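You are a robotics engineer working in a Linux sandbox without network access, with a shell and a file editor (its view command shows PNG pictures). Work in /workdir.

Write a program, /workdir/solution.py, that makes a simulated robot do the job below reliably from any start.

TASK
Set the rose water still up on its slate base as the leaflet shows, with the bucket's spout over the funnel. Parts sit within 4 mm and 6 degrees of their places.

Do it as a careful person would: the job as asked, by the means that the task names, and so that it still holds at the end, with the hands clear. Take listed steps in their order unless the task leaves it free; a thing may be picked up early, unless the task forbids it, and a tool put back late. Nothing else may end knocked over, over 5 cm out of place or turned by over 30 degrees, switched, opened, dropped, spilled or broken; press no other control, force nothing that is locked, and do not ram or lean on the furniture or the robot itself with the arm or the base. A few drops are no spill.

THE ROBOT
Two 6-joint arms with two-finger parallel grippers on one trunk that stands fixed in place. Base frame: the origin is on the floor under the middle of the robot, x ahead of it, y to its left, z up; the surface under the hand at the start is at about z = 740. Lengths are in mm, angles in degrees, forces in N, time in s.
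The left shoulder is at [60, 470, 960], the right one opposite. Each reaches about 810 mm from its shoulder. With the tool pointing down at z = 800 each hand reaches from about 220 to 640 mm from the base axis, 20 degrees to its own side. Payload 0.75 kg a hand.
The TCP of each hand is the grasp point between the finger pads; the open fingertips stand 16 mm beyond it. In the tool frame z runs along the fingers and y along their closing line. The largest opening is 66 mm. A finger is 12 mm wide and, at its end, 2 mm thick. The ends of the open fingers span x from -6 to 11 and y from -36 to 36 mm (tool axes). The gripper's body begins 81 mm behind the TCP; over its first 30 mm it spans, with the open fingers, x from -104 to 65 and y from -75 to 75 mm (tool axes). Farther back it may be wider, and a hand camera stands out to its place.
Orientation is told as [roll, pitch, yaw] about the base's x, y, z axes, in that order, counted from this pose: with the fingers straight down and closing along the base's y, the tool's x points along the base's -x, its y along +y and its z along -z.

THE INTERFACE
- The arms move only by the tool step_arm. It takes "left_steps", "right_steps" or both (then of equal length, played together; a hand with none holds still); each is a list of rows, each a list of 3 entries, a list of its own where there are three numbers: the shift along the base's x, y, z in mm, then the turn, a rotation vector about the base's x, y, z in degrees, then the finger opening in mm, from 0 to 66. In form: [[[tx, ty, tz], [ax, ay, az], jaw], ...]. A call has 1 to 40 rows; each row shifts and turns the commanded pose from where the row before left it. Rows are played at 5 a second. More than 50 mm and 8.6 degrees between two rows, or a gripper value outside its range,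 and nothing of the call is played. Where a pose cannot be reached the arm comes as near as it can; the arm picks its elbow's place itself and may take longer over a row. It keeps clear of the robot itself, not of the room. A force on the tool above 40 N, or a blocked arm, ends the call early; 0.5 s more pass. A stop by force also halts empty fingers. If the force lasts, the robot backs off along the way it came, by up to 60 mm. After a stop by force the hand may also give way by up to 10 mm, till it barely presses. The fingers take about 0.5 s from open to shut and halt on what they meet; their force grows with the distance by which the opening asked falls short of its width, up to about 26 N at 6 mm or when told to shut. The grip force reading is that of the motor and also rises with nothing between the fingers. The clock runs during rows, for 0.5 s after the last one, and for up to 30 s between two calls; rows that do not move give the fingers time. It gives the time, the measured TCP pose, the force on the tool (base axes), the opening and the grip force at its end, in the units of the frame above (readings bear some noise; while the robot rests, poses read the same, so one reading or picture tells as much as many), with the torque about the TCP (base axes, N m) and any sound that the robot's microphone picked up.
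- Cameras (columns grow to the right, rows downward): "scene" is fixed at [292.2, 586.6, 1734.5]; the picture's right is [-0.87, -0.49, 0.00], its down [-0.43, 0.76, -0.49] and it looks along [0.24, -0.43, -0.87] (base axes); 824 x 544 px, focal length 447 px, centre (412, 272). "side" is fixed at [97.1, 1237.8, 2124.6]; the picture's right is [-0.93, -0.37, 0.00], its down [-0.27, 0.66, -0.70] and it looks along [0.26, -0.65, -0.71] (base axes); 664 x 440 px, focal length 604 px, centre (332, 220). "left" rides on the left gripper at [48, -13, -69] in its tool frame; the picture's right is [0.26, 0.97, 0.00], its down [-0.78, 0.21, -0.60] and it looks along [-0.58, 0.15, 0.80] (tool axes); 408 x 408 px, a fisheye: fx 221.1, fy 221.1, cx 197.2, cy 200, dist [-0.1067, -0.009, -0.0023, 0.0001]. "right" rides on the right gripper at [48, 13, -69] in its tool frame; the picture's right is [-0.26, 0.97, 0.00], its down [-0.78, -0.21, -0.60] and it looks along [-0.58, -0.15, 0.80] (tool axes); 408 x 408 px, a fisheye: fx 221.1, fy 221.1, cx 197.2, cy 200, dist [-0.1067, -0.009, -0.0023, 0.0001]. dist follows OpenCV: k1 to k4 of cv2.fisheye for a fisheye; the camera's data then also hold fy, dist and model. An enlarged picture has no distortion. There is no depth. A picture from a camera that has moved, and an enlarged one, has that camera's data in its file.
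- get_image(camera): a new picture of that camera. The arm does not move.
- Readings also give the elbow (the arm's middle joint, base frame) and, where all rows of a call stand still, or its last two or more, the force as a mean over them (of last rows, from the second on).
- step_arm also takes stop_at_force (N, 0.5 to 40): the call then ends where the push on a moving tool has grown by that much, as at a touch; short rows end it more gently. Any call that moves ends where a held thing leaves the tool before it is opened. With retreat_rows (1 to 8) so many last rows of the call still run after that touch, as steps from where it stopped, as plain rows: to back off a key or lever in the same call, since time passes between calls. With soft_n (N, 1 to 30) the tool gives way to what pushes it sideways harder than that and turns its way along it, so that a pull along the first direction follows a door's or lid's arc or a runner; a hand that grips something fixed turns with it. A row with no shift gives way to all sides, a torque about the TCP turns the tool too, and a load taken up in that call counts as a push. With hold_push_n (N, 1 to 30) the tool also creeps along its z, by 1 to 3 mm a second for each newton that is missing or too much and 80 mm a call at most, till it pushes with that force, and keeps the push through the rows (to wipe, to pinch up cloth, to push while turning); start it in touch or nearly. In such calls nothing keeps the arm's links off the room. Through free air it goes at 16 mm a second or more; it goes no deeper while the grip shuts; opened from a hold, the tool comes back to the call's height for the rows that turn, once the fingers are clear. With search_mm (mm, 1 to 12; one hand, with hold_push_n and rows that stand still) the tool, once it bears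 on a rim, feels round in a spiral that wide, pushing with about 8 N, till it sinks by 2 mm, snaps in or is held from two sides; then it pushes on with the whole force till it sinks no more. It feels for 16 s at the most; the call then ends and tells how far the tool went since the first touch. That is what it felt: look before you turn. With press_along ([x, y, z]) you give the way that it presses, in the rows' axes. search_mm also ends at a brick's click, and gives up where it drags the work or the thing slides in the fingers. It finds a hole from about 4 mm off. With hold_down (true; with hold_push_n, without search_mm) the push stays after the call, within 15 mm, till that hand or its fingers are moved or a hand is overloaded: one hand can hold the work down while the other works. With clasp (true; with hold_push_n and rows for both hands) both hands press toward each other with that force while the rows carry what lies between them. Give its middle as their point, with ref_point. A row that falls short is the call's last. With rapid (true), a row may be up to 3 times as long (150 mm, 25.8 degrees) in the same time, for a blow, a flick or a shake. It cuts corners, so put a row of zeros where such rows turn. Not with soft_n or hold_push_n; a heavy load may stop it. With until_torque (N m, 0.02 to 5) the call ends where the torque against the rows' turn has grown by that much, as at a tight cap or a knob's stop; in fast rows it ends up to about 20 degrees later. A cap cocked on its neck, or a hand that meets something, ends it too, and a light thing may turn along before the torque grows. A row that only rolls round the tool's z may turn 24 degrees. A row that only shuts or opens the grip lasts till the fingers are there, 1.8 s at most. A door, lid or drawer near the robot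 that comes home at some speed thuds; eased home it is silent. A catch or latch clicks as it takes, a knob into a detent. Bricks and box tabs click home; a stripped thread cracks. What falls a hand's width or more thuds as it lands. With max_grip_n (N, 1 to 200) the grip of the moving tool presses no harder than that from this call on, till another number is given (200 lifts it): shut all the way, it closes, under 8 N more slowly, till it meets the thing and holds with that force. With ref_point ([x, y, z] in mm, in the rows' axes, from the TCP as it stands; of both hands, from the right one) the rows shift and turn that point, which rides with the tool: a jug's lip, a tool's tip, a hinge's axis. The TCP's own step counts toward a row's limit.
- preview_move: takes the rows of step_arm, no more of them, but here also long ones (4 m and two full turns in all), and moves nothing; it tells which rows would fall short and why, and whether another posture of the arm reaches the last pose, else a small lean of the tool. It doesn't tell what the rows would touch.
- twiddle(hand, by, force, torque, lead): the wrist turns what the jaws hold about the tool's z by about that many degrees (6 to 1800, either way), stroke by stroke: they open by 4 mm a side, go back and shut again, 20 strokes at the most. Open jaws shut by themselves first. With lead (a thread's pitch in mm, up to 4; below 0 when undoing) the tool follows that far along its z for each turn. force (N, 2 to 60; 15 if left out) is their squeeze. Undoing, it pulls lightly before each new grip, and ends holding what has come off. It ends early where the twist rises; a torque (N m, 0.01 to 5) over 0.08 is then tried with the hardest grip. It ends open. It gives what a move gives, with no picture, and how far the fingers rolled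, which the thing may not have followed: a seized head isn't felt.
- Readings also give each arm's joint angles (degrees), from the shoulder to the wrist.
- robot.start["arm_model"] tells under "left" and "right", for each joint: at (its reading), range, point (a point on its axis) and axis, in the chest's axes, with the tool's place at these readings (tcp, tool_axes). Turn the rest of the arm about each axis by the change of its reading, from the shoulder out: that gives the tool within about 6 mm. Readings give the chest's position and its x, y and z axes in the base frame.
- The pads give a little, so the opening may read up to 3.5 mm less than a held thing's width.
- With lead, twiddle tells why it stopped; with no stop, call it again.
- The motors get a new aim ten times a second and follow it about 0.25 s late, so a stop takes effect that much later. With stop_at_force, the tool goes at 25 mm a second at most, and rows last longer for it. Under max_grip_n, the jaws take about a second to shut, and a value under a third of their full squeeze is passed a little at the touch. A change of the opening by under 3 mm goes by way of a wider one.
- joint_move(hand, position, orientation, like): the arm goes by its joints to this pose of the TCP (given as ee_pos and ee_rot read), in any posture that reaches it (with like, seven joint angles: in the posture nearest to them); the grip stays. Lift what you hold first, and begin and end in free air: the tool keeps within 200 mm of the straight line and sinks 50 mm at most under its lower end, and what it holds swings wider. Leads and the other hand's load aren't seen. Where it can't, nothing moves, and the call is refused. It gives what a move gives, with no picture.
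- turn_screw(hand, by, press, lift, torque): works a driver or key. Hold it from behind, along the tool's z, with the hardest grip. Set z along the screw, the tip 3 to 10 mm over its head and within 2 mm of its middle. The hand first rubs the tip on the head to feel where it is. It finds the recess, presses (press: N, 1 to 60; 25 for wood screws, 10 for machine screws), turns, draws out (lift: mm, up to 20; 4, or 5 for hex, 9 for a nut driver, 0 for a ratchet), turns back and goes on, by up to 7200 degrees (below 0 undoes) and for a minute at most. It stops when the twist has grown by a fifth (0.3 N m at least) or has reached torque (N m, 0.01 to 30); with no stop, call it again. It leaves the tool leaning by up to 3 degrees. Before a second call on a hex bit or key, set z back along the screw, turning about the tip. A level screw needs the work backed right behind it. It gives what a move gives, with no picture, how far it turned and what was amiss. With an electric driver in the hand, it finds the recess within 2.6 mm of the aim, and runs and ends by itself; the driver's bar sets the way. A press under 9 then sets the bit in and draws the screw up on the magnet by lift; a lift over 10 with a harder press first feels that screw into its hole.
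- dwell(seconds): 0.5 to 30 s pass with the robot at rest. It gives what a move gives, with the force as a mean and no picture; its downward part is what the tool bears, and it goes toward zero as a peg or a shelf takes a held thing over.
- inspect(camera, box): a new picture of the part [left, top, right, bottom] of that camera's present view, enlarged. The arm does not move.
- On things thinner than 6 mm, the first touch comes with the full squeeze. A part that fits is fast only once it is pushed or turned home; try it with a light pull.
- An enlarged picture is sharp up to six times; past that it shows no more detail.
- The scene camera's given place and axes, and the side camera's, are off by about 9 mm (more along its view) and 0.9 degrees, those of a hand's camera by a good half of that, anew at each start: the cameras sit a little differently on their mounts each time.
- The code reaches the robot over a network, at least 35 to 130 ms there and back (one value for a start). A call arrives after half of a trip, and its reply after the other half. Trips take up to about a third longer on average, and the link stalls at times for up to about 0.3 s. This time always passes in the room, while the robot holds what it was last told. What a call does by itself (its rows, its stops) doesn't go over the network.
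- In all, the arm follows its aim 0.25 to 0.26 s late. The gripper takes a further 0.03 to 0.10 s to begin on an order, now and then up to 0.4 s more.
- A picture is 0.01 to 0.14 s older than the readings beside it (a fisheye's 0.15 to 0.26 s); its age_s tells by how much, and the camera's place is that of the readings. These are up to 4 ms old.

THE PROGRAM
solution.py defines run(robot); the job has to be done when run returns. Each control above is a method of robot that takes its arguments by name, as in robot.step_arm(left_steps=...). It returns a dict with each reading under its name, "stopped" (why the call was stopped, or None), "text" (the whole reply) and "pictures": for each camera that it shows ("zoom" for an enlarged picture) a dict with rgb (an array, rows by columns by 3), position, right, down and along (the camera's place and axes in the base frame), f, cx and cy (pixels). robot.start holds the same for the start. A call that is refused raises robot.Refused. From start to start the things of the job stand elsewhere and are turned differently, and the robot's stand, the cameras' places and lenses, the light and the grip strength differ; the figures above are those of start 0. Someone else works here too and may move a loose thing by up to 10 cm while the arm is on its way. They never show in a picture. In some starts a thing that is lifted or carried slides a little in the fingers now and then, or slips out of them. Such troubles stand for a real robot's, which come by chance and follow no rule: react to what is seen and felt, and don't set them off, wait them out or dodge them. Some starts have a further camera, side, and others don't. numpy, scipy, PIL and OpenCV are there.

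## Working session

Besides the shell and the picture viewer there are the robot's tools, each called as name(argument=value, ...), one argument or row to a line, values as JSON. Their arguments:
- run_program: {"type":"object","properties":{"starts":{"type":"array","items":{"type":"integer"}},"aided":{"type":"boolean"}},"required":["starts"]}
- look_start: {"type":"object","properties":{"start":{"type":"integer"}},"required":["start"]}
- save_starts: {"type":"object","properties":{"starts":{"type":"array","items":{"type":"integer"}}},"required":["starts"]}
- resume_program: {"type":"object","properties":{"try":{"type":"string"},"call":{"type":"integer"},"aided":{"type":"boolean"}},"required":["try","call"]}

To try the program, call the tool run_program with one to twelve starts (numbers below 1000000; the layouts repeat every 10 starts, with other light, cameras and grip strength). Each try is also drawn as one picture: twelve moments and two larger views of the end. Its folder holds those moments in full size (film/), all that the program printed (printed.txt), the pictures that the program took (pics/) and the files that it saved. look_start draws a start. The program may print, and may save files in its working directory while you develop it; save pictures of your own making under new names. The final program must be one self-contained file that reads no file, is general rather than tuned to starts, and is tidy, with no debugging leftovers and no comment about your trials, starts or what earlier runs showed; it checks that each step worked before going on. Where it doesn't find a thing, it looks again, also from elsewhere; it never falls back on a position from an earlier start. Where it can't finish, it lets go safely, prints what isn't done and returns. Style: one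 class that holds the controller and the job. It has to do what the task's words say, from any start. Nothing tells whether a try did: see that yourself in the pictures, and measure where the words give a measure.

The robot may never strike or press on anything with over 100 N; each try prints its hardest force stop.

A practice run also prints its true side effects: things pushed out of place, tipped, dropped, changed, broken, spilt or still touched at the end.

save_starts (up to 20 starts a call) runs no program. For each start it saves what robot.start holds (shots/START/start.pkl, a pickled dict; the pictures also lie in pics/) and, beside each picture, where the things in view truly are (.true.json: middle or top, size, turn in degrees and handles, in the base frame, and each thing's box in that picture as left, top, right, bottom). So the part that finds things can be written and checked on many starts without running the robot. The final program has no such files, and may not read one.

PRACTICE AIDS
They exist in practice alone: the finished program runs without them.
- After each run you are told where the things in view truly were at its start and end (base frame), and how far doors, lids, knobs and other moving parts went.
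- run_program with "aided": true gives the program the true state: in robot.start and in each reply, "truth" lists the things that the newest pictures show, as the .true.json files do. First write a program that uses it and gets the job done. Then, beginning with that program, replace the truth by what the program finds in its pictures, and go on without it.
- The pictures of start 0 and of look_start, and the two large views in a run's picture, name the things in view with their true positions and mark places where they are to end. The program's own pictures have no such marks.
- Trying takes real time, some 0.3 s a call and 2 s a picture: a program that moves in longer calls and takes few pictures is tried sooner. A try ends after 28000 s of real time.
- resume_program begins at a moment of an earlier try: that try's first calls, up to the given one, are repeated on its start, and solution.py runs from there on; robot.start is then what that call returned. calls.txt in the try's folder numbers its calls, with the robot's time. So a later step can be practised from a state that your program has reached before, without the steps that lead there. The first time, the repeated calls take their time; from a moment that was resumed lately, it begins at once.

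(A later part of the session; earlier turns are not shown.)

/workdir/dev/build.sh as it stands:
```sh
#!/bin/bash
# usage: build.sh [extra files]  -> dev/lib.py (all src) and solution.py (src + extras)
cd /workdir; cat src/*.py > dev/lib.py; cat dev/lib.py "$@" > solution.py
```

View /workdir/view/a.png

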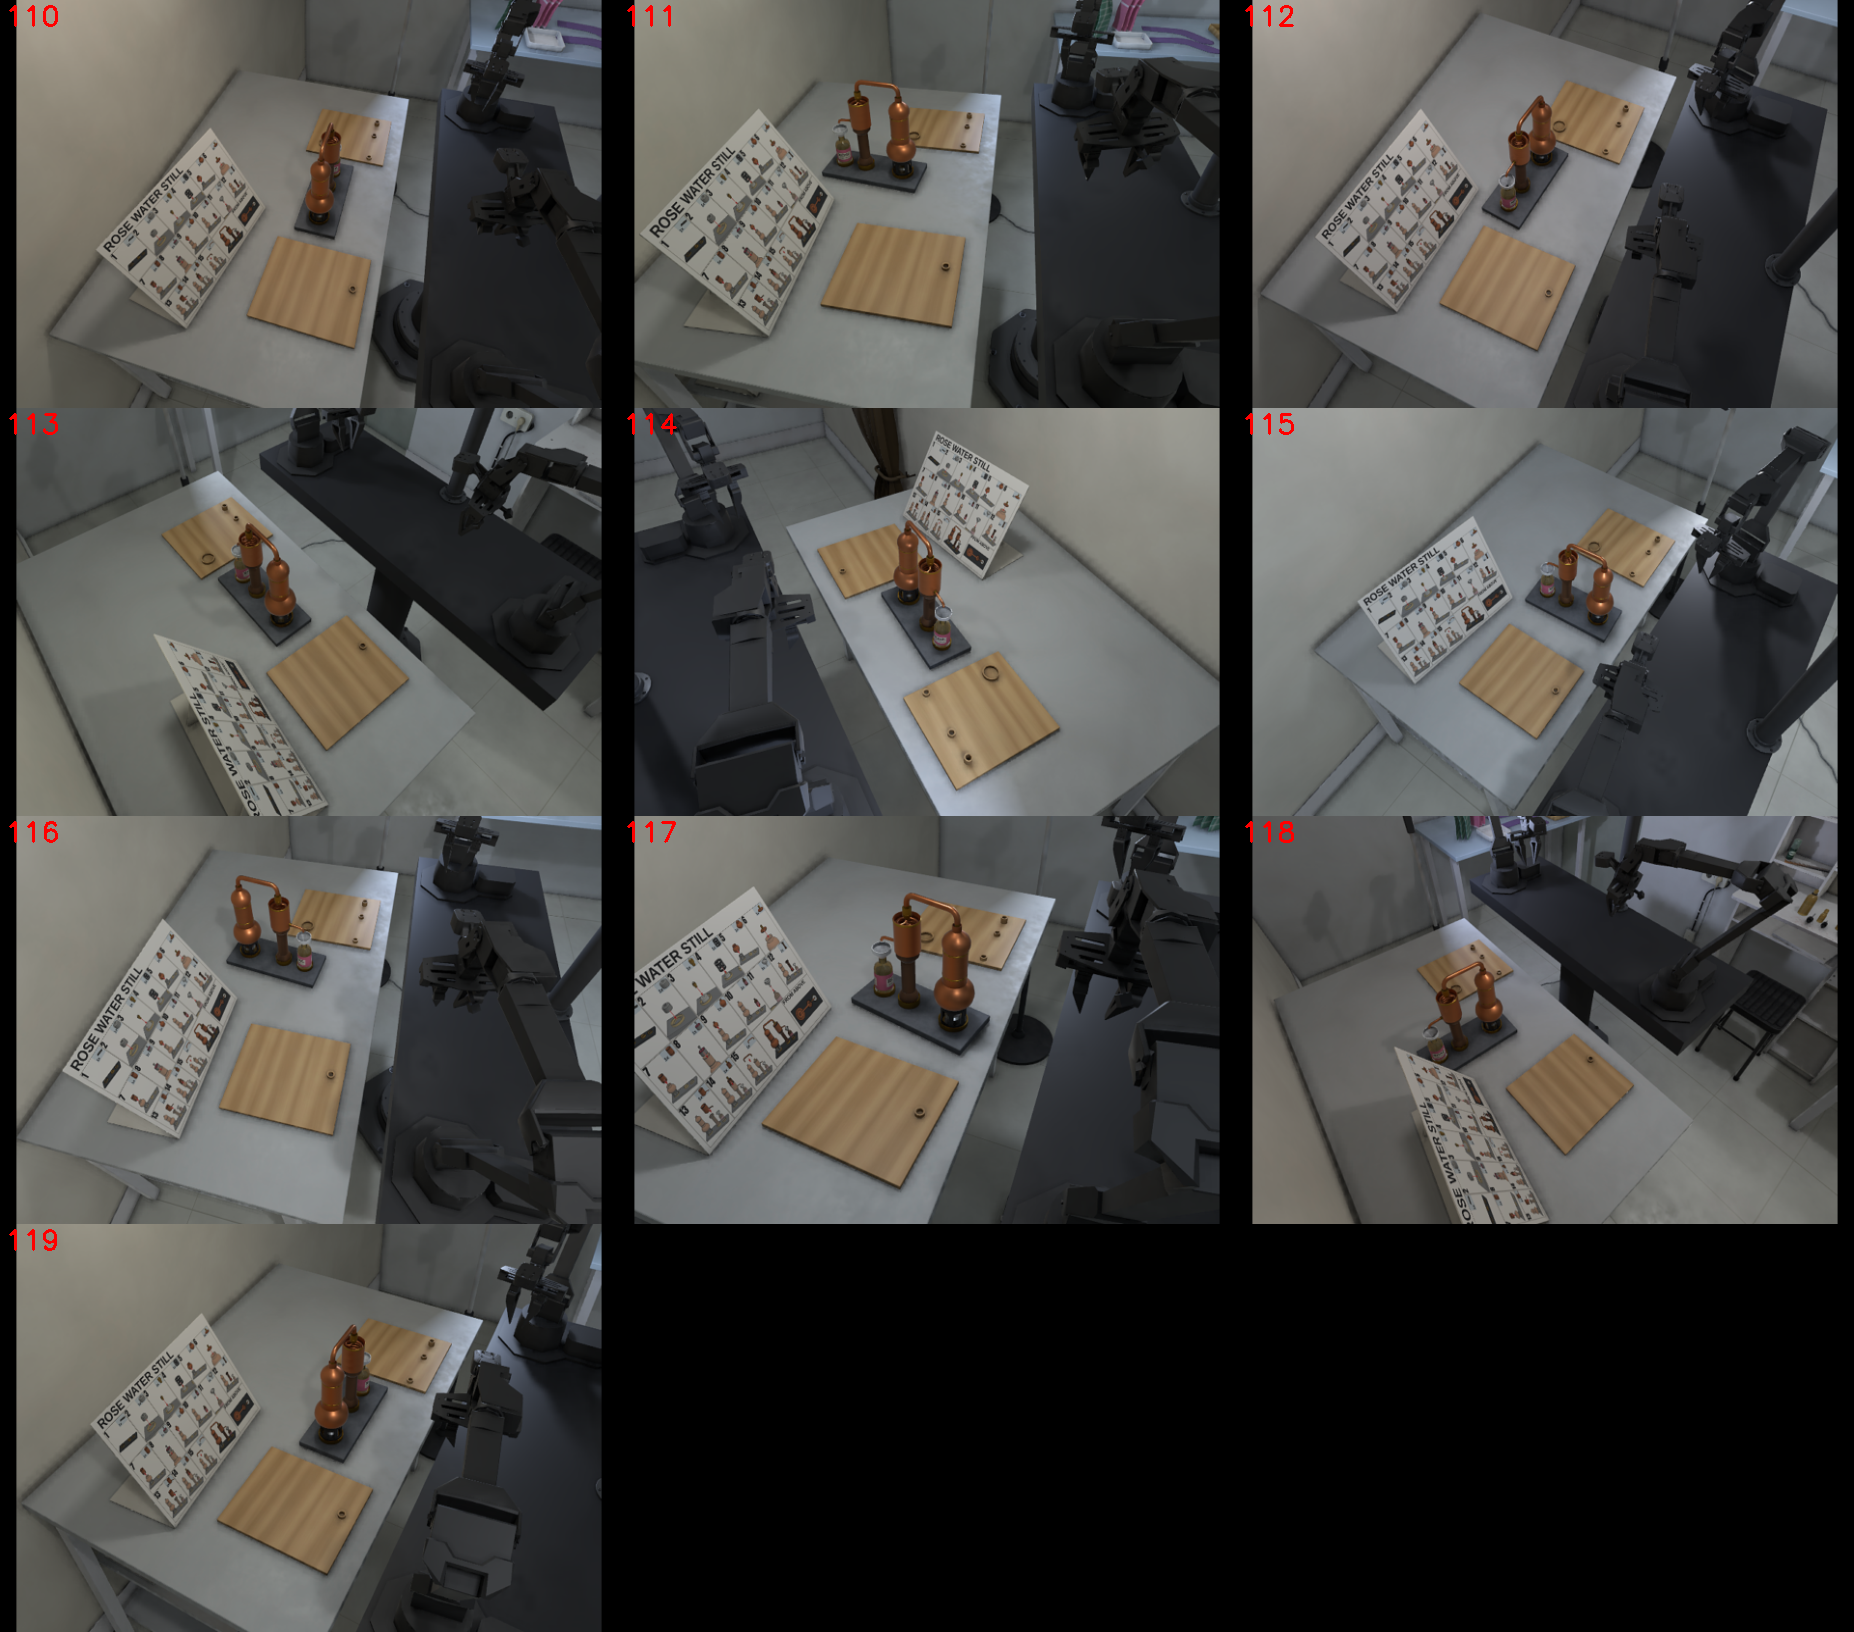

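```bash
cd /workdir; df -h /workdir | tail -1; cat dev/conf.json; dev/build.sh dev/wrap.py
```

```text
/dev/vda        252G  7.6G   74G  10% /
{"limit":3600}
```

run_program(
  starts=[120,121,122,123,124,125,126,127,128,129,131,132],
)

```text
start 120: the program ran to its end; ended at 713 s after 478 calls; force stops 0; side effects: none; picture: runs/023_start120/film.png
truly, at the start (base frame, mm): slate still base middle [510.0, -20.0, 757.0], turned -90.0 degrees; spirit burner middle [366.0, 314.0, 761.0], turned 114.0 degrees; brass wick holder middle [391.0, 89.0, 753.0], turned 150.0 degrees; black pot stand middle [506.0, 487.0, 768.0], turned 179.0 degrees; copper pot middle [527.0, 209.0, 788.0], turned -71.0 degrees; sieve plate middle [625.0, 261.0, 760.0], turned -4.0 degrees; copper column middle [446.0, 367.0, 785.0], turned -76.0 degrees; rose petal basket middle [604.0, 353.0, 778.0], turned 134.0 degrees; onion dome middle [635.0, 63.0, 771.0], turned -4.0 degrees; rose water bottle middle [579.0, -359.0, 795.0], turned 155.0 degrees; drip funnel middle [618.0, -244.0, 770.0], turned -120.0 degrees; wooden pillar middle [616.0, -510.0, 808.0], turned -138.0 degrees; cooling bucket middle [498.0, -234.0, 790.0], turned 25.0 degrees; cooling coil middle [678.0, -70.0, 786.0], turned 141.0 degrees; arched steam pipe middle [472.0, -403.0, 773.0], turned 102.0 degrees; boiler parts board middle [471.0, 294.0, 748.0], turned -90.0 degrees
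truly, at the end (base frame, mm): slate still base middle [510.0, -20.0, 757.0], turned -90.0 degrees; spirit burner middle [510.0, 72.0, 770.0], turned 124.0 degrees; brass wick holder middle [510.0, 72.0, 784.0], turned 152.0 degrees; black pot stand middle [510.0, 72.0, 786.0], turned 143.0 degrees; copper pot middle [510.0, 72.0, 841.0], turned -84.0 degrees; sieve plate middle [510.0, 72.0, 877.0], turned -26.0 degrees; copper column middle [510.0, 72.0, 904.0], turned -104.0 degrees; rose petal basket middle [511.0, 71.0, 923.0], turned 95.0 degrees; onion dome middle [510.0, 72.0, 959.0], turned -84.0 degrees; rose water bottle middle [511.0, -120.0, 804.0], turned -177.0 degrees; drip funnel middle [511.0, -120.0, 851.0], turned -103.0 degrees; wooden pillar middle [510.0, -48.0, 826.0], turned -85.0 degrees; cooling bucket middle [510.0, -71.0, 924.0], turned -90.0 degrees; cooling coil middle [511.0, -48.0, 943.0], turned 144.0 degrees; arched steam pipe middle [510.0, 12.0, 1002.0], turned -90.0 degrees
survey 84s cpu 12 []
The still is set up.
end 678s cpu 69 calls 478 seated 14

start 121: the program ran to its end; ended at 1108 s after 727 calls; force stops 0; side effects: none; picture: runs/023_start121/film.png
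truly, at the start (base frame, mm): slate still base middle [653.0, -107.0, 757.0], turned -6.0 degrees; spirit burner middle [505.0, 17.0, 752.0], turned 65.0 degrees; brass wick holder middle [355.0, 283.0, 762.0], turned 48.0 degrees; black pot stand middle [362.0, 435.0, 768.0], turned 126.0 degrees; copper pot middle [388.0, 2.0, 779.0], turned -19.0 degrees; sieve plate middle [453.0, 230.0, 762.0], turned -90.0 degrees; copper column middle [498.0, 460.0, 766.0], turned -1.0 degrees; rose petal basket middle [622.0, 62.0, 769.0], turned -111.0 degrees; onion dome middle [690.0, 349.0, 764.0], turned 112.0 degrees; rose water bottle middle [410.0, -359.0, 795.0], turned 128.0 degrees; drip funnel middle [703.0, -313.0, 761.0], turned 69.0 degrees; wooden pillar middle [772.0, -396.0, 808.0], turned -139.0 degrees; cooling bucket middle [522.0, -327.0, 790.0], turned -21.0 degrees; cooling coil middle [317.0, -374.0, 786.0], turned 104.0 degrees; arched steam pipe middle [417.0, -492.0, 768.0], turned 129.0 degrees; cooler parts board middle [490.0, -385.0, 752.0], turned -90.0 degrees
truly, at the end (base frame, mm): slate still base middle [653.0, -107.0, 757.0], turned -6.0 degrees; spirit burner middle [563.0, -98.0, 770.0], turned 36.0 degrees; brass wick holder middle [562.0, -98.0, 784.0], turned 134.0 degrees; black pot stand middle [562.0, -98.0, 786.0], turned -178.0 degrees; copper pot middle [562.0, -98.0, 841.0], turned -34.0 degrees; sieve plate middle [563.0, -98.0, 877.0], turned -33.0 degrees; copper column middle [562.0, -98.0, 904.0], turned -171.0 degrees; rose petal basket middle [563.0, -98.0, 923.0], turned -137.0 degrees; onion dome middle [562.0, -98.0, 959.0], turned 85.0 degrees; rose water bottle middle [753.0, -118.0, 804.0], turned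 -109.0 degrees; drip funnel middle [754.0, -117.0, 851.0], turned 73.0 degrees; wooden pillar middle [682.0, -110.0, 826.0], turned -109.0 degrees; cooling bucket middle [704.0, -112.0, 924.0], turned -5.0 degrees; cooling coil middle [681.0, -110.0, 943.0], turned 31.0 degrees; arched steam pipe middle [621.0, -104.0, 1002.0], turned -6.0 degrees
survey 82s cpu 13 ['sieve [ 0.7  1.2 -0.4] t133/0', 'coil [-3.6 -7.1  3.8] t9/0']
the stand is not where it was
the sieve is not where it was
the bottle does not go in
a place is beyond the right arm's reach
The still is set up.
end 962s cpu 88 calls 727 seated 14

start 122: the program ran to its end; ended at 867 s after 507 calls; force stops 0; side effects: none; picture: runs/023_start122/film.png
truly, at the start (base frame, mm): slate still base middle [537.0, -17.0, 757.0], turned 85.0 degrees; spirit burner middle [355.0, -149.0, 752.0], turned 59.0 degrees; brass wick holder middle [607.0, 277.0, 753.0], turned -34.0 degrees; black pot stand middle [284.0, 412.0, 773.0], turned 30.0 degrees; copper pot middle [425.0, 230.0, 788.0], turned -90.0 degrees; sieve plate middle [306.0, 120.0, 753.0], turned -49.0 degrees; copper column middle [581.0, 459.0, 776.0], turned 148.0 degrees; rose petal basket middle [379.0, 436.0, 774.0], turned -164.0 degrees; onion dome middle [639.0, 208.0, 769.0], turned -76.0 degrees; rose water bottle middle [433.0, -340.0, 795.0], turned 12.0 degrees; drip funnel middle [304.0, -291.0, 770.0], turned -115.0 degrees; wooden pillar middle [579.0, -393.0, 817.0], turned 150.0 degrees; cooling bucket middle [313.0, -529.0, 764.0], turned -172.0 degrees; cooling coil middle [567.0, -511.0, 786.0], turned 112.0 degrees; arched steam pipe middle [367.0, -2.0, 764.0], turned -144.0 degrees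; boiler parts board middle [440.0, 295.0, 748.0], turned -90.0 degrees
truly, at the end (base frame, mm): slate still base middle [537.0, -17.0, 757.0], turned 85.0 degrees; spirit burner middle [529.0, -109.0, 770.0], turned 51.0 degrees; brass wick holder middle [528.0, -109.0, 784.0], turned -16.0 degrees; black pot stand middle [527.0, -109.0, 786.0], turned 152.0 degrees; copper pot middle [527.0, -109.0, 841.0], turned -27.0 degrees; sieve plate middle [527.0, -108.0, 877.0], turned -86.0 degrees; copper column middle [526.0, -109.0, 904.0], turned 154.0 degrees; rose petal basket middle [526.0, -110.0, 923.0], turned 22.0 degrees; onion dome middle [526.0, -109.0, 959.0], turned -66.0 degrees; rose water bottle middle [547.0, 82.0, 804.0], turned -74.0 degrees; drip funnel middle [547.0, 82.0, 851.0], turned 72.0 degrees; wooden pillar middle [539.0, 11.0, 826.0], turned 86.0 degrees; cooling bucket middle [541.0, 34.0, 925.0], turned 85.0 degrees; cooling coil middle [539.0, 12.0, 944.0], turned 73.0 degrees; arched steam pipe middle [533.0, -49.0, 1002.0], turned -96.0 degrees; cooler parts board middle [444.0, -323.0, 752.0], turned -90.0 degrees
survey 148s cpu 27 []
the right arm stopped in row 10 (right hand): the held thing left the tool; the commanded pose is now the measured one
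The still is set up.
end 767s cpu 78 calls 507 seated 14

start 123: the program ran to its end; ended at 710 s after 486 calls; force stops 0; side effects: none; picture: runs/023_start123/film.png
truly, at the start (base frame, mm): slate still base middle [514.0, -120.0, 757.0], turned -89.0 degrees; spirit burner middle [399.0, -165.0, 752.0], turned 167.0 degrees; brass wick holder middle [432.0, 212.0, 762.0], turned -114.0 degrees; black pot stand middle [400.0, 340.0, 775.0], turned -112.0 degrees; copper pot middle [450.0, 109.0, 788.0], turned -94.0 degrees; sieve plate middle [382.0, -42.0, 753.0], turned -56.0 degrees; copper column middle [547.0, 419.0, 766.0], turned 177.0 degrees; rose petal basket middle [584.0, 157.0, 778.0], turned 80.0 degrees; onion dome middle [492.0, 208.0, 780.0], turned -5.0 degrees; rose water bottle middle [743.0, -533.0, 786.0], turned -180.0 degrees; drip funnel middle [354.0, -345.0, 770.0], turned -73.0 degrees; wooden pillar middle [593.0, -629.0, 764.0], turned -7.0 degrees; cooling bucket middle [419.0, -542.0, 792.0], turned 141.0 degrees; cooling coil middle [375.0, -243.0, 786.0], turned 157.0 degrees; arched steam pipe middle [733.0, -263.0, 764.0], turned -130.0 degrees; boiler parts board middle [501.0, 203.0, 748.0], turned -91.0 degrees
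truly, at the end (base frame, mm): slate still base middle [513.0, -120.0, 757.0], turned -89.0 degrees; spirit burner middle [513.0, -28.0, 770.0], turned 166.0 degrees; brass wick holder middle [513.0, -28.0, 784.0], turned 176.0 degrees; black pot stand middle [512.0, -28.0, 786.0], turned 83.0 degrees; copper pot middle [513.0, -28.0, 841.0], turned -96.0 degrees; sieve plate middle [513.0, -28.0, 877.0], turned -57.0 degrees; copper column middle [513.0, -28.0, 904.0], turned 1.0 degrees; rose petal basket middle [513.0, -28.0, 923.0], turned 15.0 degrees; onion dome middle [514.0, -28.0, 959.0], turned -111.0 degrees; rose water bottle middle [516.0, -220.0, 804.0], turned -141.0 degrees; drip funnel middle [516.0, -220.0, 851.0], turned -64.0 degrees; wooden pillar middle [515.0, -148.0, 826.0], turned -21.0 degrees; cooling bucket middle [515.0, -171.0, 924.0], turned -89.0 degrees; cooling coil middle [515.0, -148.0, 943.0], turned -60.0 degrees; arched steam pipe middle [515.0, -88.0, 1002.0], turned -89.0 degrees
survey 94s cpu 17 []
the fingers did not close squarely on the sieve
The still is set up.
end 691s cpu 68 calls 486 seated 14

start 124: the program ran to its end; ended at 851 s after 556 calls; force stops 0; side effects: none; picture: runs/023_start124/film.png
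truly, at the start (base frame, mm): slate still base middle [510.0, -70.0, 757.0], turned -90.0 degrees; spirit burner middle [663.0, -89.0, 752.0], turned -23.0 degrees; brass wick holder middle [428.0, 112.0, 753.0], turned -100.0 degrees; black pot stand middle [331.0, 305.0, 774.0], turned -36.0 degrees; copper pot middle [504.0, 261.0, 788.0], turned 27.0 degrees; sieve plate middle [383.0, 60.0, 753.0], turned -9.0 degrees; copper column middle [493.0, 365.0, 785.0], turned 81.0 degrees; rose petal basket middle [375.0, 459.0, 769.0], turned -95.0 degrees; onion dome middle [617.0, 267.0, 780.0], turned -41.0 degrees; rose water bottle middle [453.0, -265.0, 795.0], turned -62.0 degrees; drip funnel middle [471.0, -381.0, 770.0], turned -116.0 degrees; wooden pillar middle [624.0, -596.0, 764.0], turned -1.0 degrees; cooling bucket middle [712.0, -288.0, 764.0], turned 70.0 degrees; cooling coil middle [349.0, -34.0, 786.0], turned 91.0 degrees; arched steam pipe middle [406.0, -108.0, 764.0], turned -98.0 degrees; boiler parts board middle [490.0, 245.0, 748.0], turned -90.0 degrees
truly, at the end (base frame, mm): slate still base middle [510.0, -70.0, 757.0], turned -90.0 degrees; spirit burner middle [510.0, 22.0, 770.0], turned 23.0 degrees; brass wick holder middle [510.0, 22.0, 784.0], turned 122.0 degrees; black pot stand middle [510.0, 22.0, 786.0], turned 97.0 degrees; copper pot middle [509.0, 22.0, 841.0], turned -15.0 degrees; sieve plate middle [509.0, 22.0, 877.0], turned 19.0 degrees; copper column middle [509.0, 23.0, 904.0], turned 78.0 degrees; rose petal basket middle [508.0, 22.0, 923.0], turned -9.0 degrees; onion dome middle [509.0, 23.0, 959.0], turned -68.0 degrees; rose water bottle middle [511.0, -170.0, 804.0], turned -65.0 degrees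; drip funnel middle [511.0, -170.0, 851.0], turned -95.0 degrees; wooden pillar middle [511.0, -98.0, 826.0], turned 47.0 degrees; cooling bucket middle [511.0, -121.0, 924.0], turned -90.0 degrees; cooling coil middle [512.0, -97.0, 943.0], turned 76.0 degrees; arched steam pipe middle [511.0, -37.0, 1002.0], turned -89.0 degrees
survey 104s cpu 17 []
the right arm stopped in row 12 (right hand): the held thing left the tool; the commanded pose is now the measured one
The still is set up.
end 778s cpu 87 calls 556 seated 14

start 125: the program ran to its end; ended at 539 s after 325 calls; force stops 0; side effects: none; picture: runs/023_start125/film.png
truly, at the start (base frame, mm): slate still base middle [450.0, -104.0, 757.0], turned 3.0 degrees; spirit burner middle [343.0, 241.0, 761.0], turned 29.0 degrees; brass wick holder middle [351.0, 362.0, 748.0], turned -68.0 degrees; black pot stand middle [560.0, 151.0, 777.0], turned -65.0 degrees; copper pot middle [425.0, 130.0, 788.0], turned -90.0 degrees; sieve plate middle [477.0, 277.0, 762.0], turned 0.0 degrees; copper column middle [416.0, 427.0, 776.0], turned 115.0 degrees; rose petal basket middle [369.0, 20.0, 769.0], turned -63.0 degrees; onion dome middle [517.0, 34.0, 771.0], turned -6.0 degrees; rose water bottle middle [523.0, -502.0, 795.0], turned 60.0 degrees; drip funnel middle [624.0, -633.0, 761.0], turned 39.0 degrees; wooden pillar middle [370.0, -642.0, 808.0], turned 123.0 degrees; cooling bucket middle [338.0, -424.0, 790.0], turned 54.0 degrees; cooling coil middle [472.0, -245.0, 786.0], turned 121.0 degrees; arched steam pipe middle [329.0, -243.0, 764.0], turned -39.0 degrees; boiler parts board middle [440.0, 195.0, 748.0], turned -90.0 degrees
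truly, at the end (base frame, mm): slate still base middle [450.0, -104.0, 757.0], turned 4.0 degrees; spirit burner middle [359.0, -110.0, 770.0], turned 145.0 degrees; brass wick holder middle [359.0, -110.0, 784.0], turned -8.0 degrees; black pot stand middle [358.0, -110.0, 786.0], turned -94.0 degrees; copper pot middle [358.0, -110.0, 841.0], turned -99.0 degrees; sieve plate middle [477.0, 277.0, 762.0], turned 0.0 degrees; copper column middle [416.0, 427.0, 776.0], turned 115.0 degrees; rose petal basket middle [369.0, 20.0, 769.0], turned -63.0 degrees; onion dome middle [517.0, 34.0, 771.0], turned -6.0 degrees; rose water bottle middle [523.0, -502.0, 795.0], turned 60.0 degrees; drip funnel middle [624.0, -633.0, 761.0], turned 39.0 degrees; wooden pillar middle [370.0, -642.0, 808.0], turned 123.0 degrees; cooling bucket middle [338.0, -424.0, 790.0], turned 54.0 degrees; cooling coil middle [472.0, -245.0, 786.0], turned 121.0 degrees; arched steam pipe middle [329.0, -243.0, 764.0], turned -39.0 degrees; boiler parts board middle [440.0, 195.0, 748.0], turned -90.0 degrees
survey 114s cpu 18 ['sieve [4.  3.  1.2] t120/0']
the wick holder cannot be put in as it lies in the hand
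the wick holder is not where it was
the sieve is not where it was
no grip takes the sieve to its place
no grip takes the sieve to its place
no grip takes the sieve to its place
no grip takes the sieve to its place
no grip takes the sieve to its place
no grip takes the sieve to its place
no grip takes the sieve to its place
no grip takes the sieve to its place
Not in place: sieve, column, basket, dome, bottle, funnel, pillar, bucket, coil, pipe
end 500s cpu 74 calls 325 seated 4

start 126: the program ran to its end; ended at 963 s after 634 calls; force stops 0; side effects: none; picture: runs/023_start126/film.png
truly, at the start (base frame, mm): slate still base middle [583.0, -78.0, 757.0], turned 173.0 degrees; spirit burner middle [555.0, 208.0, 761.0], turned 158.0 degrees; brass wick holder middle [310.0, 66.0, 753.0], turned 124.0 degrees; black pot stand middle [479.0, 487.0, 768.0], turned 60.0 degrees; copper pot middle [524.0, 353.0, 788.0], turned -73.0 degrees; sieve plate middle [307.0, 482.0, 753.0], turned 29.0 degrees; copper column middle [503.0, 52.0, 776.0], turned -11.0 degrees; rose petal basket middle [329.0, 335.0, 778.0], turned 13.0 degrees; onion dome middle [580.0, 61.0, 771.0], turned -3.0 degrees; rose water bottle middle [333.0, -113.0, 786.0], turned -47.0 degrees; drip funnel middle [306.0, -458.0, 753.0], turned 108.0 degrees; wooden pillar middle [637.0, -265.0, 808.0], turned -57.0 degrees; cooling bucket middle [443.0, -217.0, 790.0], turned -2.0 degrees; cooling coil middle [665.0, -375.0, 786.0], turned 80.0 degrees; arched steam pipe middle [318.0, -317.0, 768.0], turned -37.0 degrees; boiler parts board middle [440.0, 295.0, 748.0], turned -90.0 degrees
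truly, at the end (base frame, mm): slate still base middle [583.0, -78.0, 757.0], turned 173.0 degrees; spirit burner middle [675.0, -89.0, 770.0], turned 68.0 degrees; brass wick holder middle [675.0, -90.0, 784.0], turned 31.0 degrees; black pot stand middle [675.0, -89.0, 786.0], turned 38.0 degrees; copper pot middle [676.0, -89.0, 841.0], turned -117.0 degrees; sieve plate middle [676.0, -89.0, 877.0], turned -106.0 degrees; copper column middle [676.0, -89.0, 904.0], turned -22.0 degrees; rose petal basket middle [677.0, -89.0, 923.0], turned -31.0 degrees; onion dome middle [676.0, -88.0, 959.0], turned -13.0 degrees; rose water bottle middle [484.0, -66.0, 804.0], turned -38.0 degrees; drip funnel middle [484.0, -67.0, 851.0], turned -3.0 degrees; wooden pillar middle [556.0, -75.0, 826.0], turned -38.0 degrees; cooling bucket middle [533.0, -72.0, 924.0], turned 173.0 degrees; cooling coil middle [556.0, -76.0, 943.0], turned 134.0 degrees; arched steam pipe middle [616.0, -82.0, 1002.0], turned 174.0 degrees; boiler parts board middle [440.0, 295.0, 748.0], turned -90.0 degrees
survey 104s cpu 17 []
the right arm stopped in row 9 (right hand): the held thing left the tool; the commanded pose is now the measured one
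the pot is not where it was
the left arm stopped in row 15 (left hand): the held thing left the tool; the commanded pose is now the measured one
The still is set up.
end 872s cpu 97 calls 634 seated 14

start 127: the program ran to its end; ended at 654 s after 440 calls; force stops 0; side effects: none; picture: runs/023_start127/film.png
truly, at the start (base frame, mm): slate still base middle [488.0, -5.0, 757.0], turned -13.0 degrees; spirit burner middle [467.0, 375.0, 761.0], turned -5.0 degrees; brass wick holder middle [495.0, 448.0, 753.0], turned -69.0 degrees; black pot stand middle [594.0, 282.0, 777.0], turned 71.0 degrees; copper pot middle [443.0, 167.0, 788.0], turned -177.0 degrees; sieve plate middle [536.0, 151.0, 762.0], turned -137.0 degrees; copper column middle [615.0, 170.0, 785.0], turned 100.0 degrees; rose petal basket middle [518.0, 300.0, 778.0], turned -87.0 degrees; onion dome middle [621.0, 479.0, 771.0], turned -113.0 degrees; rose water bottle middle [316.0, -286.0, 786.0], turned -86.0 degrees; drip funnel middle [368.0, -160.0, 761.0], turned -83.0 degrees; wooden pillar middle [692.0, -175.0, 808.0], turned -167.0 degrees; cooling bucket middle [605.0, -435.0, 790.0], turned -169.0 degrees; cooling coil middle [490.0, -165.0, 786.0], turned 118.0 degrees; arched steam pipe middle [420.0, -275.0, 768.0], turned 98.0 degrees; boiler parts board middle [489.0, 276.0, 748.0], turned -94.0 degrees
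truly, at the end (base frame, mm): slate still base middle [488.0, -5.0, 757.0], turned -13.0 degrees; spirit burner middle [398.0, 16.0, 770.0], turned -40.0 degrees; brass wick holder middle [398.0, 16.0, 784.0], turned -117.0 degrees; black pot stand middle [399.0, 15.0, 786.0], turned 31.0 degrees; copper pot middle [400.0, 15.0, 841.0], turned 158.0 degrees; sieve plate middle [400.0, 14.0, 877.0], turned -166.0 degrees; copper column middle [400.0, 15.0, 904.0], turned 69.0 degrees; rose petal basket middle [400.0, 14.0, 923.0], turned -117.0 degrees; onion dome middle [400.0, 15.0, 959.0], turned -169.0 degrees; rose water bottle middle [586.0, -27.0, 804.0], turned 107.0 degrees; drip funnel middle [585.0, -27.0, 851.0], turned -75.0 degrees; wooden pillar middle [516.0, -11.0, 826.0], turned -138.0 degrees; cooling bucket middle [539.0, -17.0, 924.0], turned -13.0 degrees; cooling coil middle [516.0, -11.0, 943.0], turned 27.0 degrees; arched steam pipe middle [458.0, 2.0, 1002.0], turned -12.0 degrees
survey 101s cpu 16 []
The still is set up.
end 656s cpu 63 calls 440 seated 14

start 128: the program ran to its end; ended at 1000 s after 640 calls; force stops 0; side effects: none; picture: runs/023_start128/film.png
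truly, at the start (base frame, mm): slate still base middle [641.0, 129.0, 757.0], turned -1.0 degrees; spirit burner middle [358.0, 401.0, 761.0], turned -105.0 degrees; brass wick holder middle [671.0, 393.0, 753.0], turned 1.0 degrees; black pot stand middle [328.0, 523.0, 774.0], turned -117.0 degrees; copper pot middle [318.0, 292.0, 782.0], turned 0.0 degrees; sieve plate middle [392.0, 189.0, 753.0], turned 133.0 degrees; copper column middle [476.0, 418.0, 785.0], turned -18.0 degrees; rose petal basket middle [490.0, 266.0, 769.0], turned -169.0 degrees; onion dome middle [464.0, 576.0, 780.0], turned -156.0 degrees; rose water bottle middle [479.0, -393.0, 786.0], turned -13.0 degrees; drip funnel middle [501.0, -271.0, 770.0], turned -156.0 degrees; wooden pillar middle [702.0, -389.0, 808.0], turned 33.0 degrees; cooling bucket middle [616.0, -104.0, 790.0], turned 51.0 degrees; cooling coil middle [634.0, 10.0, 786.0], turned -145.0 degrees; arched steam pipe middle [411.0, -133.0, 773.0], turned -23.0 degrees; boiler parts board middle [491.0, 456.0, 748.0], turned -87.0 degrees
truly, at the end (base frame, mm): slate still base middle [641.0, 129.0, 757.0], turned -1.0 degrees; spirit burner middle [549.0, 131.0, 770.0], turned -85.0 degrees; brass wick holder middle [550.0, 130.0, 784.0], turned -21.0 degrees; black pot stand middle [549.0, 132.0, 786.0], turned -70.0 degrees; copper pot middle [549.0, 131.0, 841.0], turned -158.0 degrees; sieve plate middle [549.0, 131.0, 877.0], turned 148.0 degrees; copper column middle [549.0, 131.0, 904.0], turned -49.0 degrees; rose petal basket middle [550.0, 131.0, 923.0], turned -158.0 degrees; onion dome middle [550.0, 130.0, 959.0], turned -97.0 degrees; rose water bottle middle [740.0, 127.0, 804.0], turned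 -9.0 degrees; drip funnel middle [740.0, 128.0, 851.0], turned -37.0 degrees; wooden pillar middle [669.0, 129.0, 826.0], turned -20.0 degrees; cooling bucket middle [692.0, 129.0, 924.0], turned -1.0 degrees; cooling coil middle [670.0, 130.0, 943.0], turned 132.0 degrees; arched steam pipe middle [610.0, 131.0, 1002.0], turned 0.0 degrees
survey 84s cpu 13 []
the wick holder is not where it was
the left arm stopped in row 9 (left hand): the held thing left the tool; the commanded pose is now the measured one
The still is set up.
end 876s cpu 94 calls 640 seated 14

start 129: the program ran to its end; ended at 698 s after 493 calls; force stops 0; side effects: none; picture: runs/023_start129/film.png
truly, at the start (base frame, mm): slate still base middle [460.0, -20.0, 757.0], turned -90.0 degrees; spirit burner middle [299.0, 0.0, 752.0], turned -125.0 degrees; brass wick holder middle [289.0, 480.0, 753.0], turned 126.0 degrees; black pot stand middle [355.0, 416.0, 777.0], turned -115.0 degrees; copper pot middle [626.0, -25.0, 779.0], turned -74.0 degrees; sieve plate middle [519.0, 433.0, 759.0], turned 156.0 degrees; copper column middle [590.0, 113.0, 776.0], turned -43.0 degrees; rose petal basket middle [534.0, 271.0, 778.0], turned -40.0 degrees; onion dome middle [341.0, 98.0, 771.0], turned 73.0 degrees; rose water bottle middle [638.0, -128.0, 786.0], turned 100.0 degrees; drip funnel middle [291.0, -484.0, 761.0], turned 19.0 degrees; wooden pillar middle [427.0, -514.0, 808.0], turned -14.0 degrees; cooling bucket middle [546.0, -295.0, 790.0], turned 73.0 degrees; cooling coil middle [331.0, -125.0, 786.0], turned -10.0 degrees; arched steam pipe middle [330.0, -335.0, 768.0], turned 19.0 degrees; cooler parts board middle [440.0, -335.0, 752.0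], turned -90.0 degrees
truly, at the end (base frame, mm): slate still base middle [460.0, -20.0, 757.0], turned -90.0 degrees; spirit burner middle [460.0, 72.0, 770.0], turned -111.0 degrees; brass wick holder middle [461.0, 72.0, 784.0], turned 80.0 degrees; black pot stand middle [460.0, 72.0, 786.0], turned -150.0 degrees; copper pot middle [460.0, 72.0, 841.0], turned -50.0 degrees; sieve plate middle [460.0, 72.0, 877.0], turned 96.0 degrees; copper column middle [460.0, 72.0, 904.0], turned -17.0 degrees; rose petal basket middle [461.0, 71.0, 923.0], turned -58.0 degrees; onion dome middle [461.0, 72.0, 959.0], turned 79.0 degrees; rose water bottle middle [460.0, -120.0, 804.0], turned 115.0 degrees; drip funnel middle [461.0, -119.0, 851.0], turned 76.0 degrees; wooden pillar middle [460.0, -48.0, 826.0], turned 38.0 degrees; cooling bucket middle [459.0, -71.0, 924.0], turned -90.0 degrees; cooling coil middle [460.0, -48.0, 943.0], turned -36.0 degrees; arched steam pipe middle [460.0, 12.0, 1002.0], turned -91.0 degrees; boiler parts board middle [440.0, 295.0, 748.0], turned -90.0 degrees
survey 100s cpu 16 []
the left arm stopped in row 10 (left hand): the held thing left the tool; the commanded pose is now the measured one
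The still is set up.
end 723s cpu 75 calls 493 seated 14

start 131: the program ran to its end; ended at 723 s after 468 calls; force stops 0; side effects: none; picture: runs/023_start131/film.png
truly, at the start (base frame, mm): slate still base middle [653.0, -107.0, 757.0], turned -6.0 degrees; spirit burner middle [505.0, 17.0, 752.0], turned 65.0 degrees; brass wick holder middle [355.0, 283.0, 762.0], turned 48.0 degrees; black pot stand middle [362.0, 435.0, 768.0], turned 126.0 degrees; copper pot middle [388.0, 2.0, 779.0], turned -19.0 degrees; sieve plate middle [453.0, 230.0, 762.0], turned -90.0 degrees; copper column middle [498.0, 460.0, 766.0], turned -1.0 degrees; rose petal basket middle [622.0, 62.0, 769.0], turned -111.0 degrees; onion dome middle [690.0, 349.0, 764.0], turned 112.0 degrees; rose water bottle middle [410.0, -359.0, 795.0], turned 128.0 degrees; drip funnel middle [703.0, -313.0, 761.0], turned 69.0 degrees; wooden pillar middle [772.0, -396.0, 808.0], turned -139.0 degrees; cooling bucket middle [522.0, -327.0, 790.0], turned -21.0 degrees; cooling coil middle [317.0, -374.0, 786.0], turned 104.0 degrees; arched steam pipe middle [417.0, -492.0, 768.0], turned 129.0 degrees; boiler parts board middle [490.0, 245.0, 748.0], turned -90.0 degrees
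truly, at the end (base frame, mm): slate still base middle [653.0, -107.0, 757.0], turned -6.0 degrees; spirit burner middle [563.0, -98.0, 770.0], turned 51.0 degrees; brass wick holder middle [563.0, -99.0, 784.0], turned -2.0 degrees; black pot stand middle [562.0, -98.0, 786.0], turned -28.0 degrees; copper pot middle [562.0, -98.0, 841.0], turned -39.0 degrees; sieve plate middle [453.0, 230.0, 762.0], turned -90.0 degrees; copper column middle [498.0, 460.0, 766.0], turned -1.0 degrees; rose petal basket middle [463.0, 31.0, 769.0], turned -108.0 degrees; onion dome middle [690.0, 349.0, 764.0], turned 112.0 degrees; rose water bottle middle [410.0, -359.0, 795.0], turned 128.0 degrees; drip funnel middle [703.0, -313.0, 761.0], turned 69.0 degrees; wooden pillar middle [772.0, -396.0, 808.0], turned -139.0 degrees; cooling bucket middle [522.0, -327.0, 790.0], turned -21.0 degrees; cooling coil middle [317.0, -374.0, 786.0], turned 104.0 degrees; arched steam pipe middle [417.0, -492.0, 768.0], turned 129.0 degrees
survey 201s cpu 37 ['sieve [ 83.4 136.8  10.6] t89/0', 'basket [-168.   175.3  -15.3] t1/0']
the sieve was not seen in the hand
no grip takes the sieve to its place
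no grip takes the sieve to its place
no grip takes the sieve to its place
no grip takes the sieve to its place
no grip takes the sieve to its place
no grip takes the sieve to its place
no grip takes the sieve to its place
no grip takes the sieve to its place
Not in place: sieve, column, basket, dome, bottle, funnel, pillar, bucket, coil, pipe
end 646s cpu 98 calls 468 seated 4

start 132: the program ran to its end; ended at 842 s after 542 calls; force stops 0; side effects: none; picture: runs/023_start132/film.png
truly, at the start (base frame, mm): slate still base middle [537.0, -17.0, 757.0], turned 85.0 degrees; spirit burner middle [355.0, -149.0, 752.0], turned 59.0 degrees; brass wick holder middle [607.0, 277.0, 753.0], turned -34.0 degrees; black pot stand middle [284.0, 412.0, 773.0], turned 30.0 degrees; copper pot middle [425.0, 230.0, 788.0], turned -90.0 degrees; sieve plate middle [306.0, 120.0, 753.0], turned -49.0 degrees; copper column middle [581.0, 459.0, 776.0], turned 148.0 degrees; rose petal basket middle [379.0, 436.0, 774.0], turned -164.0 degrees; onion dome middle [639.0, 208.0, 769.0], turned -76.0 degrees; rose water bottle middle [433.0, -340.0, 795.0], turned 12.0 degrees; drip funnel middle [304.0, -291.0, 770.0], turned -115.0 degrees; wooden pillar middle [579.0, -393.0, 817.0], turned 150.0 degrees; cooling bucket middle [313.0, -529.0, 764.0], turned -172.0 degrees; cooling coil middle [567.0, -511.0, 786.0], turned 112.0 degrees; arched steam pipe middle [367.0, -2.0, 764.0], turned -144.0 degrees; cooler parts board middle [444.0, -323.0, 752.0], turned -90.0 degrees
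truly, at the end (base frame, mm): slate still base middle [537.0, -17.0, 757.0], turned 85.0 degrees; spirit burner middle [528.0, -108.0, 770.0], turned 45.0 degrees; brass wick holder middle [528.0, -108.0, 784.0], turned -111.0 degrees; black pot stand middle [529.0, -108.0, 786.0], turned 153.0 degrees; copper pot middle [529.0, -109.0, 841.0], turned -22.0 degrees; sieve plate middle [530.0, -108.0, 877.0], turned -80.0 degrees; copper column middle [530.0, -109.0, 904.0], turned 148.0 degrees; rose petal basket middle [530.0, -110.0, 923.0], turned 30.0 degrees; onion dome middle [530.0, -109.0, 959.0], turned -65.0 degrees; rose water bottle middle [546.0, 82.0, 804.0], turned -70.0 degrees; drip funnel middle [546.0, 82.0, 851.0], turned 73.0 degrees; wooden pillar middle [540.0, 11.0, 826.0], turned 60.0 degrees; cooling bucket middle [542.0, 33.0, 924.0], turned 84.0 degrees; cooling coil middle [540.0, 10.0, 943.0], turned 96.0 degrees; arched steam pipe middle [535.0, -49.0, 1002.0], turned -95.0 degrees; cooler parts board middle [444.0, -323.0, 752.0], turned -90.0 degrees
survey 146s cpu 33 []
The still is set up.
end 793s cpu 89 calls 542 seated 14
```

```bash
cd /workdir; cp bak/final_022.py solution.py; for s in 125 131 121; do echo == $s; grep -n "sieve" runs/023_start$s/log.txt | sed -E 's/\| [a-rt-z][^|]*//g; s/\| s[lt][^|]*//g' | cut -c1-150 | head -$([ $s = 121 ] && echo 16 || echo 42); done
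```

```text
== 125
39:  40/  9   0024_scene  | sieve + q0.54 s0.80 x4 d1.8
40:  40/  9 >> found sieve L1 [478.9 279.9 764.1] tilt 118 q0.55 -> True 0.54
43:  46/ 10   0027_side  | sieve - q0.19 s0.86 
49:  63/ 13   0033_scene  | sieve + q0.57 s0.86 x11 d1.7 
90: 114/ 18 sieve [4.  3.  1.2] tilt 120/0
102: 118/ 19   0063_scene  | sieve + q0.51 s0.88 x3 d0.4 
138: 156/ 23   0087_scene  | sieve + q0.49 s0.91 x1 d0.2 
181: 183/ 25   0110_scene  | sieve + q0.48 s0.88 x1 d0.1 
197: 199/ 27   0121_scene  | sieve + q0.56 s0.87 x5 d0.5 
201: 203/ 28   0125_scene  | sieve + q0.54 s0.89 x3 d0.4 
227: 241/ 32   0146_scene  | sieve + q0.51 s0.89 x1 d0.2 
265: 273/ 34   0171_scene  | sieve + q0.57 s0.88 x4 d0.4 
305: 308/ 37   0195_scene  | sieve + q0.53 s0.92 x3 d0.3 
344: 340/ 40 >> CHECKPOINT sieve call 219
345: 342/ 40   0220_scene  | sieve + q0.54 s0.90 x2 d0.3 
346: 344/ 42 planned sieve ('sieve', None)
348: 344/ 42 >> PICK sieve left width 12 tilt 80 cost 5.4 at [483.1 277.1 764.2] q [-34.5  63.3  49.6  20.3 100.   28.7]
350: 349/ 42   0223_left  | sieve - q0.06 s0.95 
351: 349/ 42   0224_left  | sieve - q0.05 s1.00
352: 349/ 42 >> TROUBLE the sieve is not where it was
361: 356/ 43 >> CHECKPOINT sieve2 call 231
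364: 361/ 43   0234_scene  | sieve ? q0.22 s0.49
365: 361/ 43   0235_side  | sieve ? q0.13 s0.26
366: 362/ 43   0236_scene  | sieve - q0.31 s1.00
367: 363/ 44   0237_side  | sieve - q0.11 s0.68
369: 364/ 44   0239_scene  | sieve + q0.61 s1.00 x38 d5.7
370: 364/ 44 >> found sieve L2 [479.6 285.7 758.4] tilt 175 q0.57 -> True 0.61
371: 368/ 46 planned sieve NOTHING
373: 372/ 47   0241_left  | sieve + q0.66 s1.00 x7 d13.0 
374: 372/ 47 >> TROUBLE no grip takes the sieve to its place
383: 381/ 47 >> CHECKPOINT sieve3 call 248
384: 383/ 48   0249_scene  | sieve + q0.58 s1.00 x3 d0.3 
385: 387/ 50 planned sieve NOTHING
388: 390/ 50   0252_left  | sieve + q0.57 s0.88 x34 d4.5 
389: 390/ 50 >> TROUBLE no grip takes the sieve to its place
398: 397/ 51 >> CHECKPOINT sieve4 call 259
399: 399/ 51   0260_scene  | sieve + q0.63 s1.00 x7 d5.3 
400: 401/ 54 planned sieve NOTHING
403: 406/ 54   0263_left  | sieve + q0.54 s1.00 x10 d1.4
404: 406/ 54 >> TROUBLE no grip takes the sieve to its place
413: 414/ 55 >> CHECKPOINT sieve5 call 270
414: 416/ 55   0271_scene  | sieve + q0.60 s1.00 x4 d0.3 
== 131
35:  38/  7   0022_scene  | sieve - q0.31 s1.00
36:  38/  7 >> found sieve L0 [679.9 356.4 760.3] tilt 21 q0.51 -> False 0.51
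37:  43/  8   0023_scene  | sieve - q0.30 s1.00
38:  43/  8 >> found sieve L0 [680.2 356.2 760.3] tilt 21 q0.51 -> False 0.51
41:  51/ 10   0025_scene  | sieve - q0.35 s1.00
42:  51/ 10 >> found sieve L1 [680.9 355.1 753.9] tilt 149 q0.65 -> False 0.65
93: 124/ 25   0072_left  | sieve - q0.43 s1.00
94: 124/ 25 >> found sieve L2 [625.1  44.2 765.6] tilt 68 q0.63 -> False 0.63
98: 131/ 26   0076_right  | sieve ? q0.30 s0.55
99: 131/ 26 >> found sieve L1 [ 339.4 -347.6  752.6] tilt 122 q0.42 -> False 0.42
135: 201/ 37   0107_left  | sieve + q0.41 s1.00 x10 d14.5
136: 201/ 37 >> found sieve L2 [522.1 364.5 773.5] tilt 79 q0.43 -> True 0.41
145: 201/ 37 sieve [ 83.4 136.8  10.6] tilt 89/0
156: 203/ 38   0108_scene  | sieve - q0.26 s1.00 
157: 204/ 38   0109_scene  | sieve - q0.06 s1.00
158: 204/ 38   0110_side  | sieve - q0.20 s1.00
167: 214/ 40   0117_left  | sieve ? q0.49 s0.11
168: 214/ 40 >> found sieve L1 [520.2 447.7 757.1] tilt 112 q0.48 -> False 0.48
189: 254/ 52   0138_left  | sieve + q0.50 s1.00 x16 d0.3
190: 254/ 52 >> found sieve L0 [627.3  53.3 753.6] tilt 0 q0.64 -> True 0.50
226: 288/ 56   0162_scene  | sieve + q0.48 s1.00 x51 d11.6 
292: 348/ 61   0211_scene  | sieve + q0.46 s1.00 x2 d0.4 
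330: 380/ 64   0234_scene  | sieve + q0.52 s1.00 x4 d1.5 
380: 416/ 67 >> CHECKPOINT sieve call 266
382: 418/ 68 planned sieve ('sieve', None)
384: 418/ 68 >> PICK sieve left width 12 tilt 60 cost 2.4 at [636.3  57.3 759. ] q [ -42.4   63.9   58.2   92.7   22.9 -100.5]
388: 426/ 68   0271_left  | sieve + q0.34 s1.00 x15 d18.2
393: 431/ 69   0273_left  | sieve + q0.33 s1.00 x5 d1.6
394: 431/ 69   0278_left  | sieve + q0.34 s0.91 x2 d1.4
397: 436/ 69   0280_left  | sieve - q0.32 s0.90 
399: 438/ 69   0281_left  | sieve - q0.31 s0.91
400: 438/ 69   0282_left  | sieve - q0.32 s0.91
401: 439/ 69   0283_left  | sieve - q0.28 s0.92
402: 440/ 69   0284_left  | sieve - q0.34 s0.91
403: 440/ 69   0285_left  | sieve - q0.27 s0.91
404: 441/ 69   0286_left  | sieve - q0.18 s0.75
405: 442/ 69   0287_left  | sieve - q0.12 s0.74
406: 442/ 69   0288_left  | sieve - q0.11 s0.72
407: 443/ 69   0289_left  | sieve ? q0.16 s0.57
408: 443/ 69   0290_left  | sieve - q0.09 s0.61
409: 443/ 69 >> TROUBLE the sieve was not seen in the hand
411: 449/ 70   0292_left  | sieve - q0.32 s0.91
== 121
41:  49/  9   0025_scene  | sieve + q0.54 s0.80 x2 d0.3
42:  49/  9 >> found sieve L1 [443.6 243.1 766.9] tilt 109 q0.63 -> True 0.54
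45:  53/ 10   0027_side  | sieve - q0.16 s1.00
63:  78/ 12   0042_left  | sieve + q0.57 s0.77 x179 d7.7 
76:  82/ 13 sieve [ 0.7  1.2 -0.4] tilt 133/0
88:  84/ 13   0050_scene  | sieve + q0.53 s0.80 x30 d3.4 
125: 121/ 17   0075_scene  | sieve + q0.62 s0.91 x8 d2.4 
149: 150/ 19   0095_scene  | sieve + q0.63 s0.91 x4 d0.8 
189: 180/ 22   0122_scene  | sieve + q0.62 s0.89 x2 d0.3 
209: 202/ 24   0137_scene  | sieve + q0.63 s0.94 x1 d0.1 
215: 208/ 25   0143_scene  | sieve + q0.64 s0.93 x1 d0.1 
257: 246/ 28   0168_scene  | sieve + q0.64 s0.95 x0 d0.1 
300: 281/ 31 >> CHECKPOINT sieve call 196
301: 282/ 31   0197_scene  | sieve + q0.61 s0.92 x1 d0.0 
302: 283/ 31 planned sieve ('sieve', None)
304: 283/ 31 >> PICK sieve left width 12 tilt 75 cost 2.4 at [448.6 232.4 766.9] q [-42.7  62.1  51.4  27.2  98.9  15.3]
```

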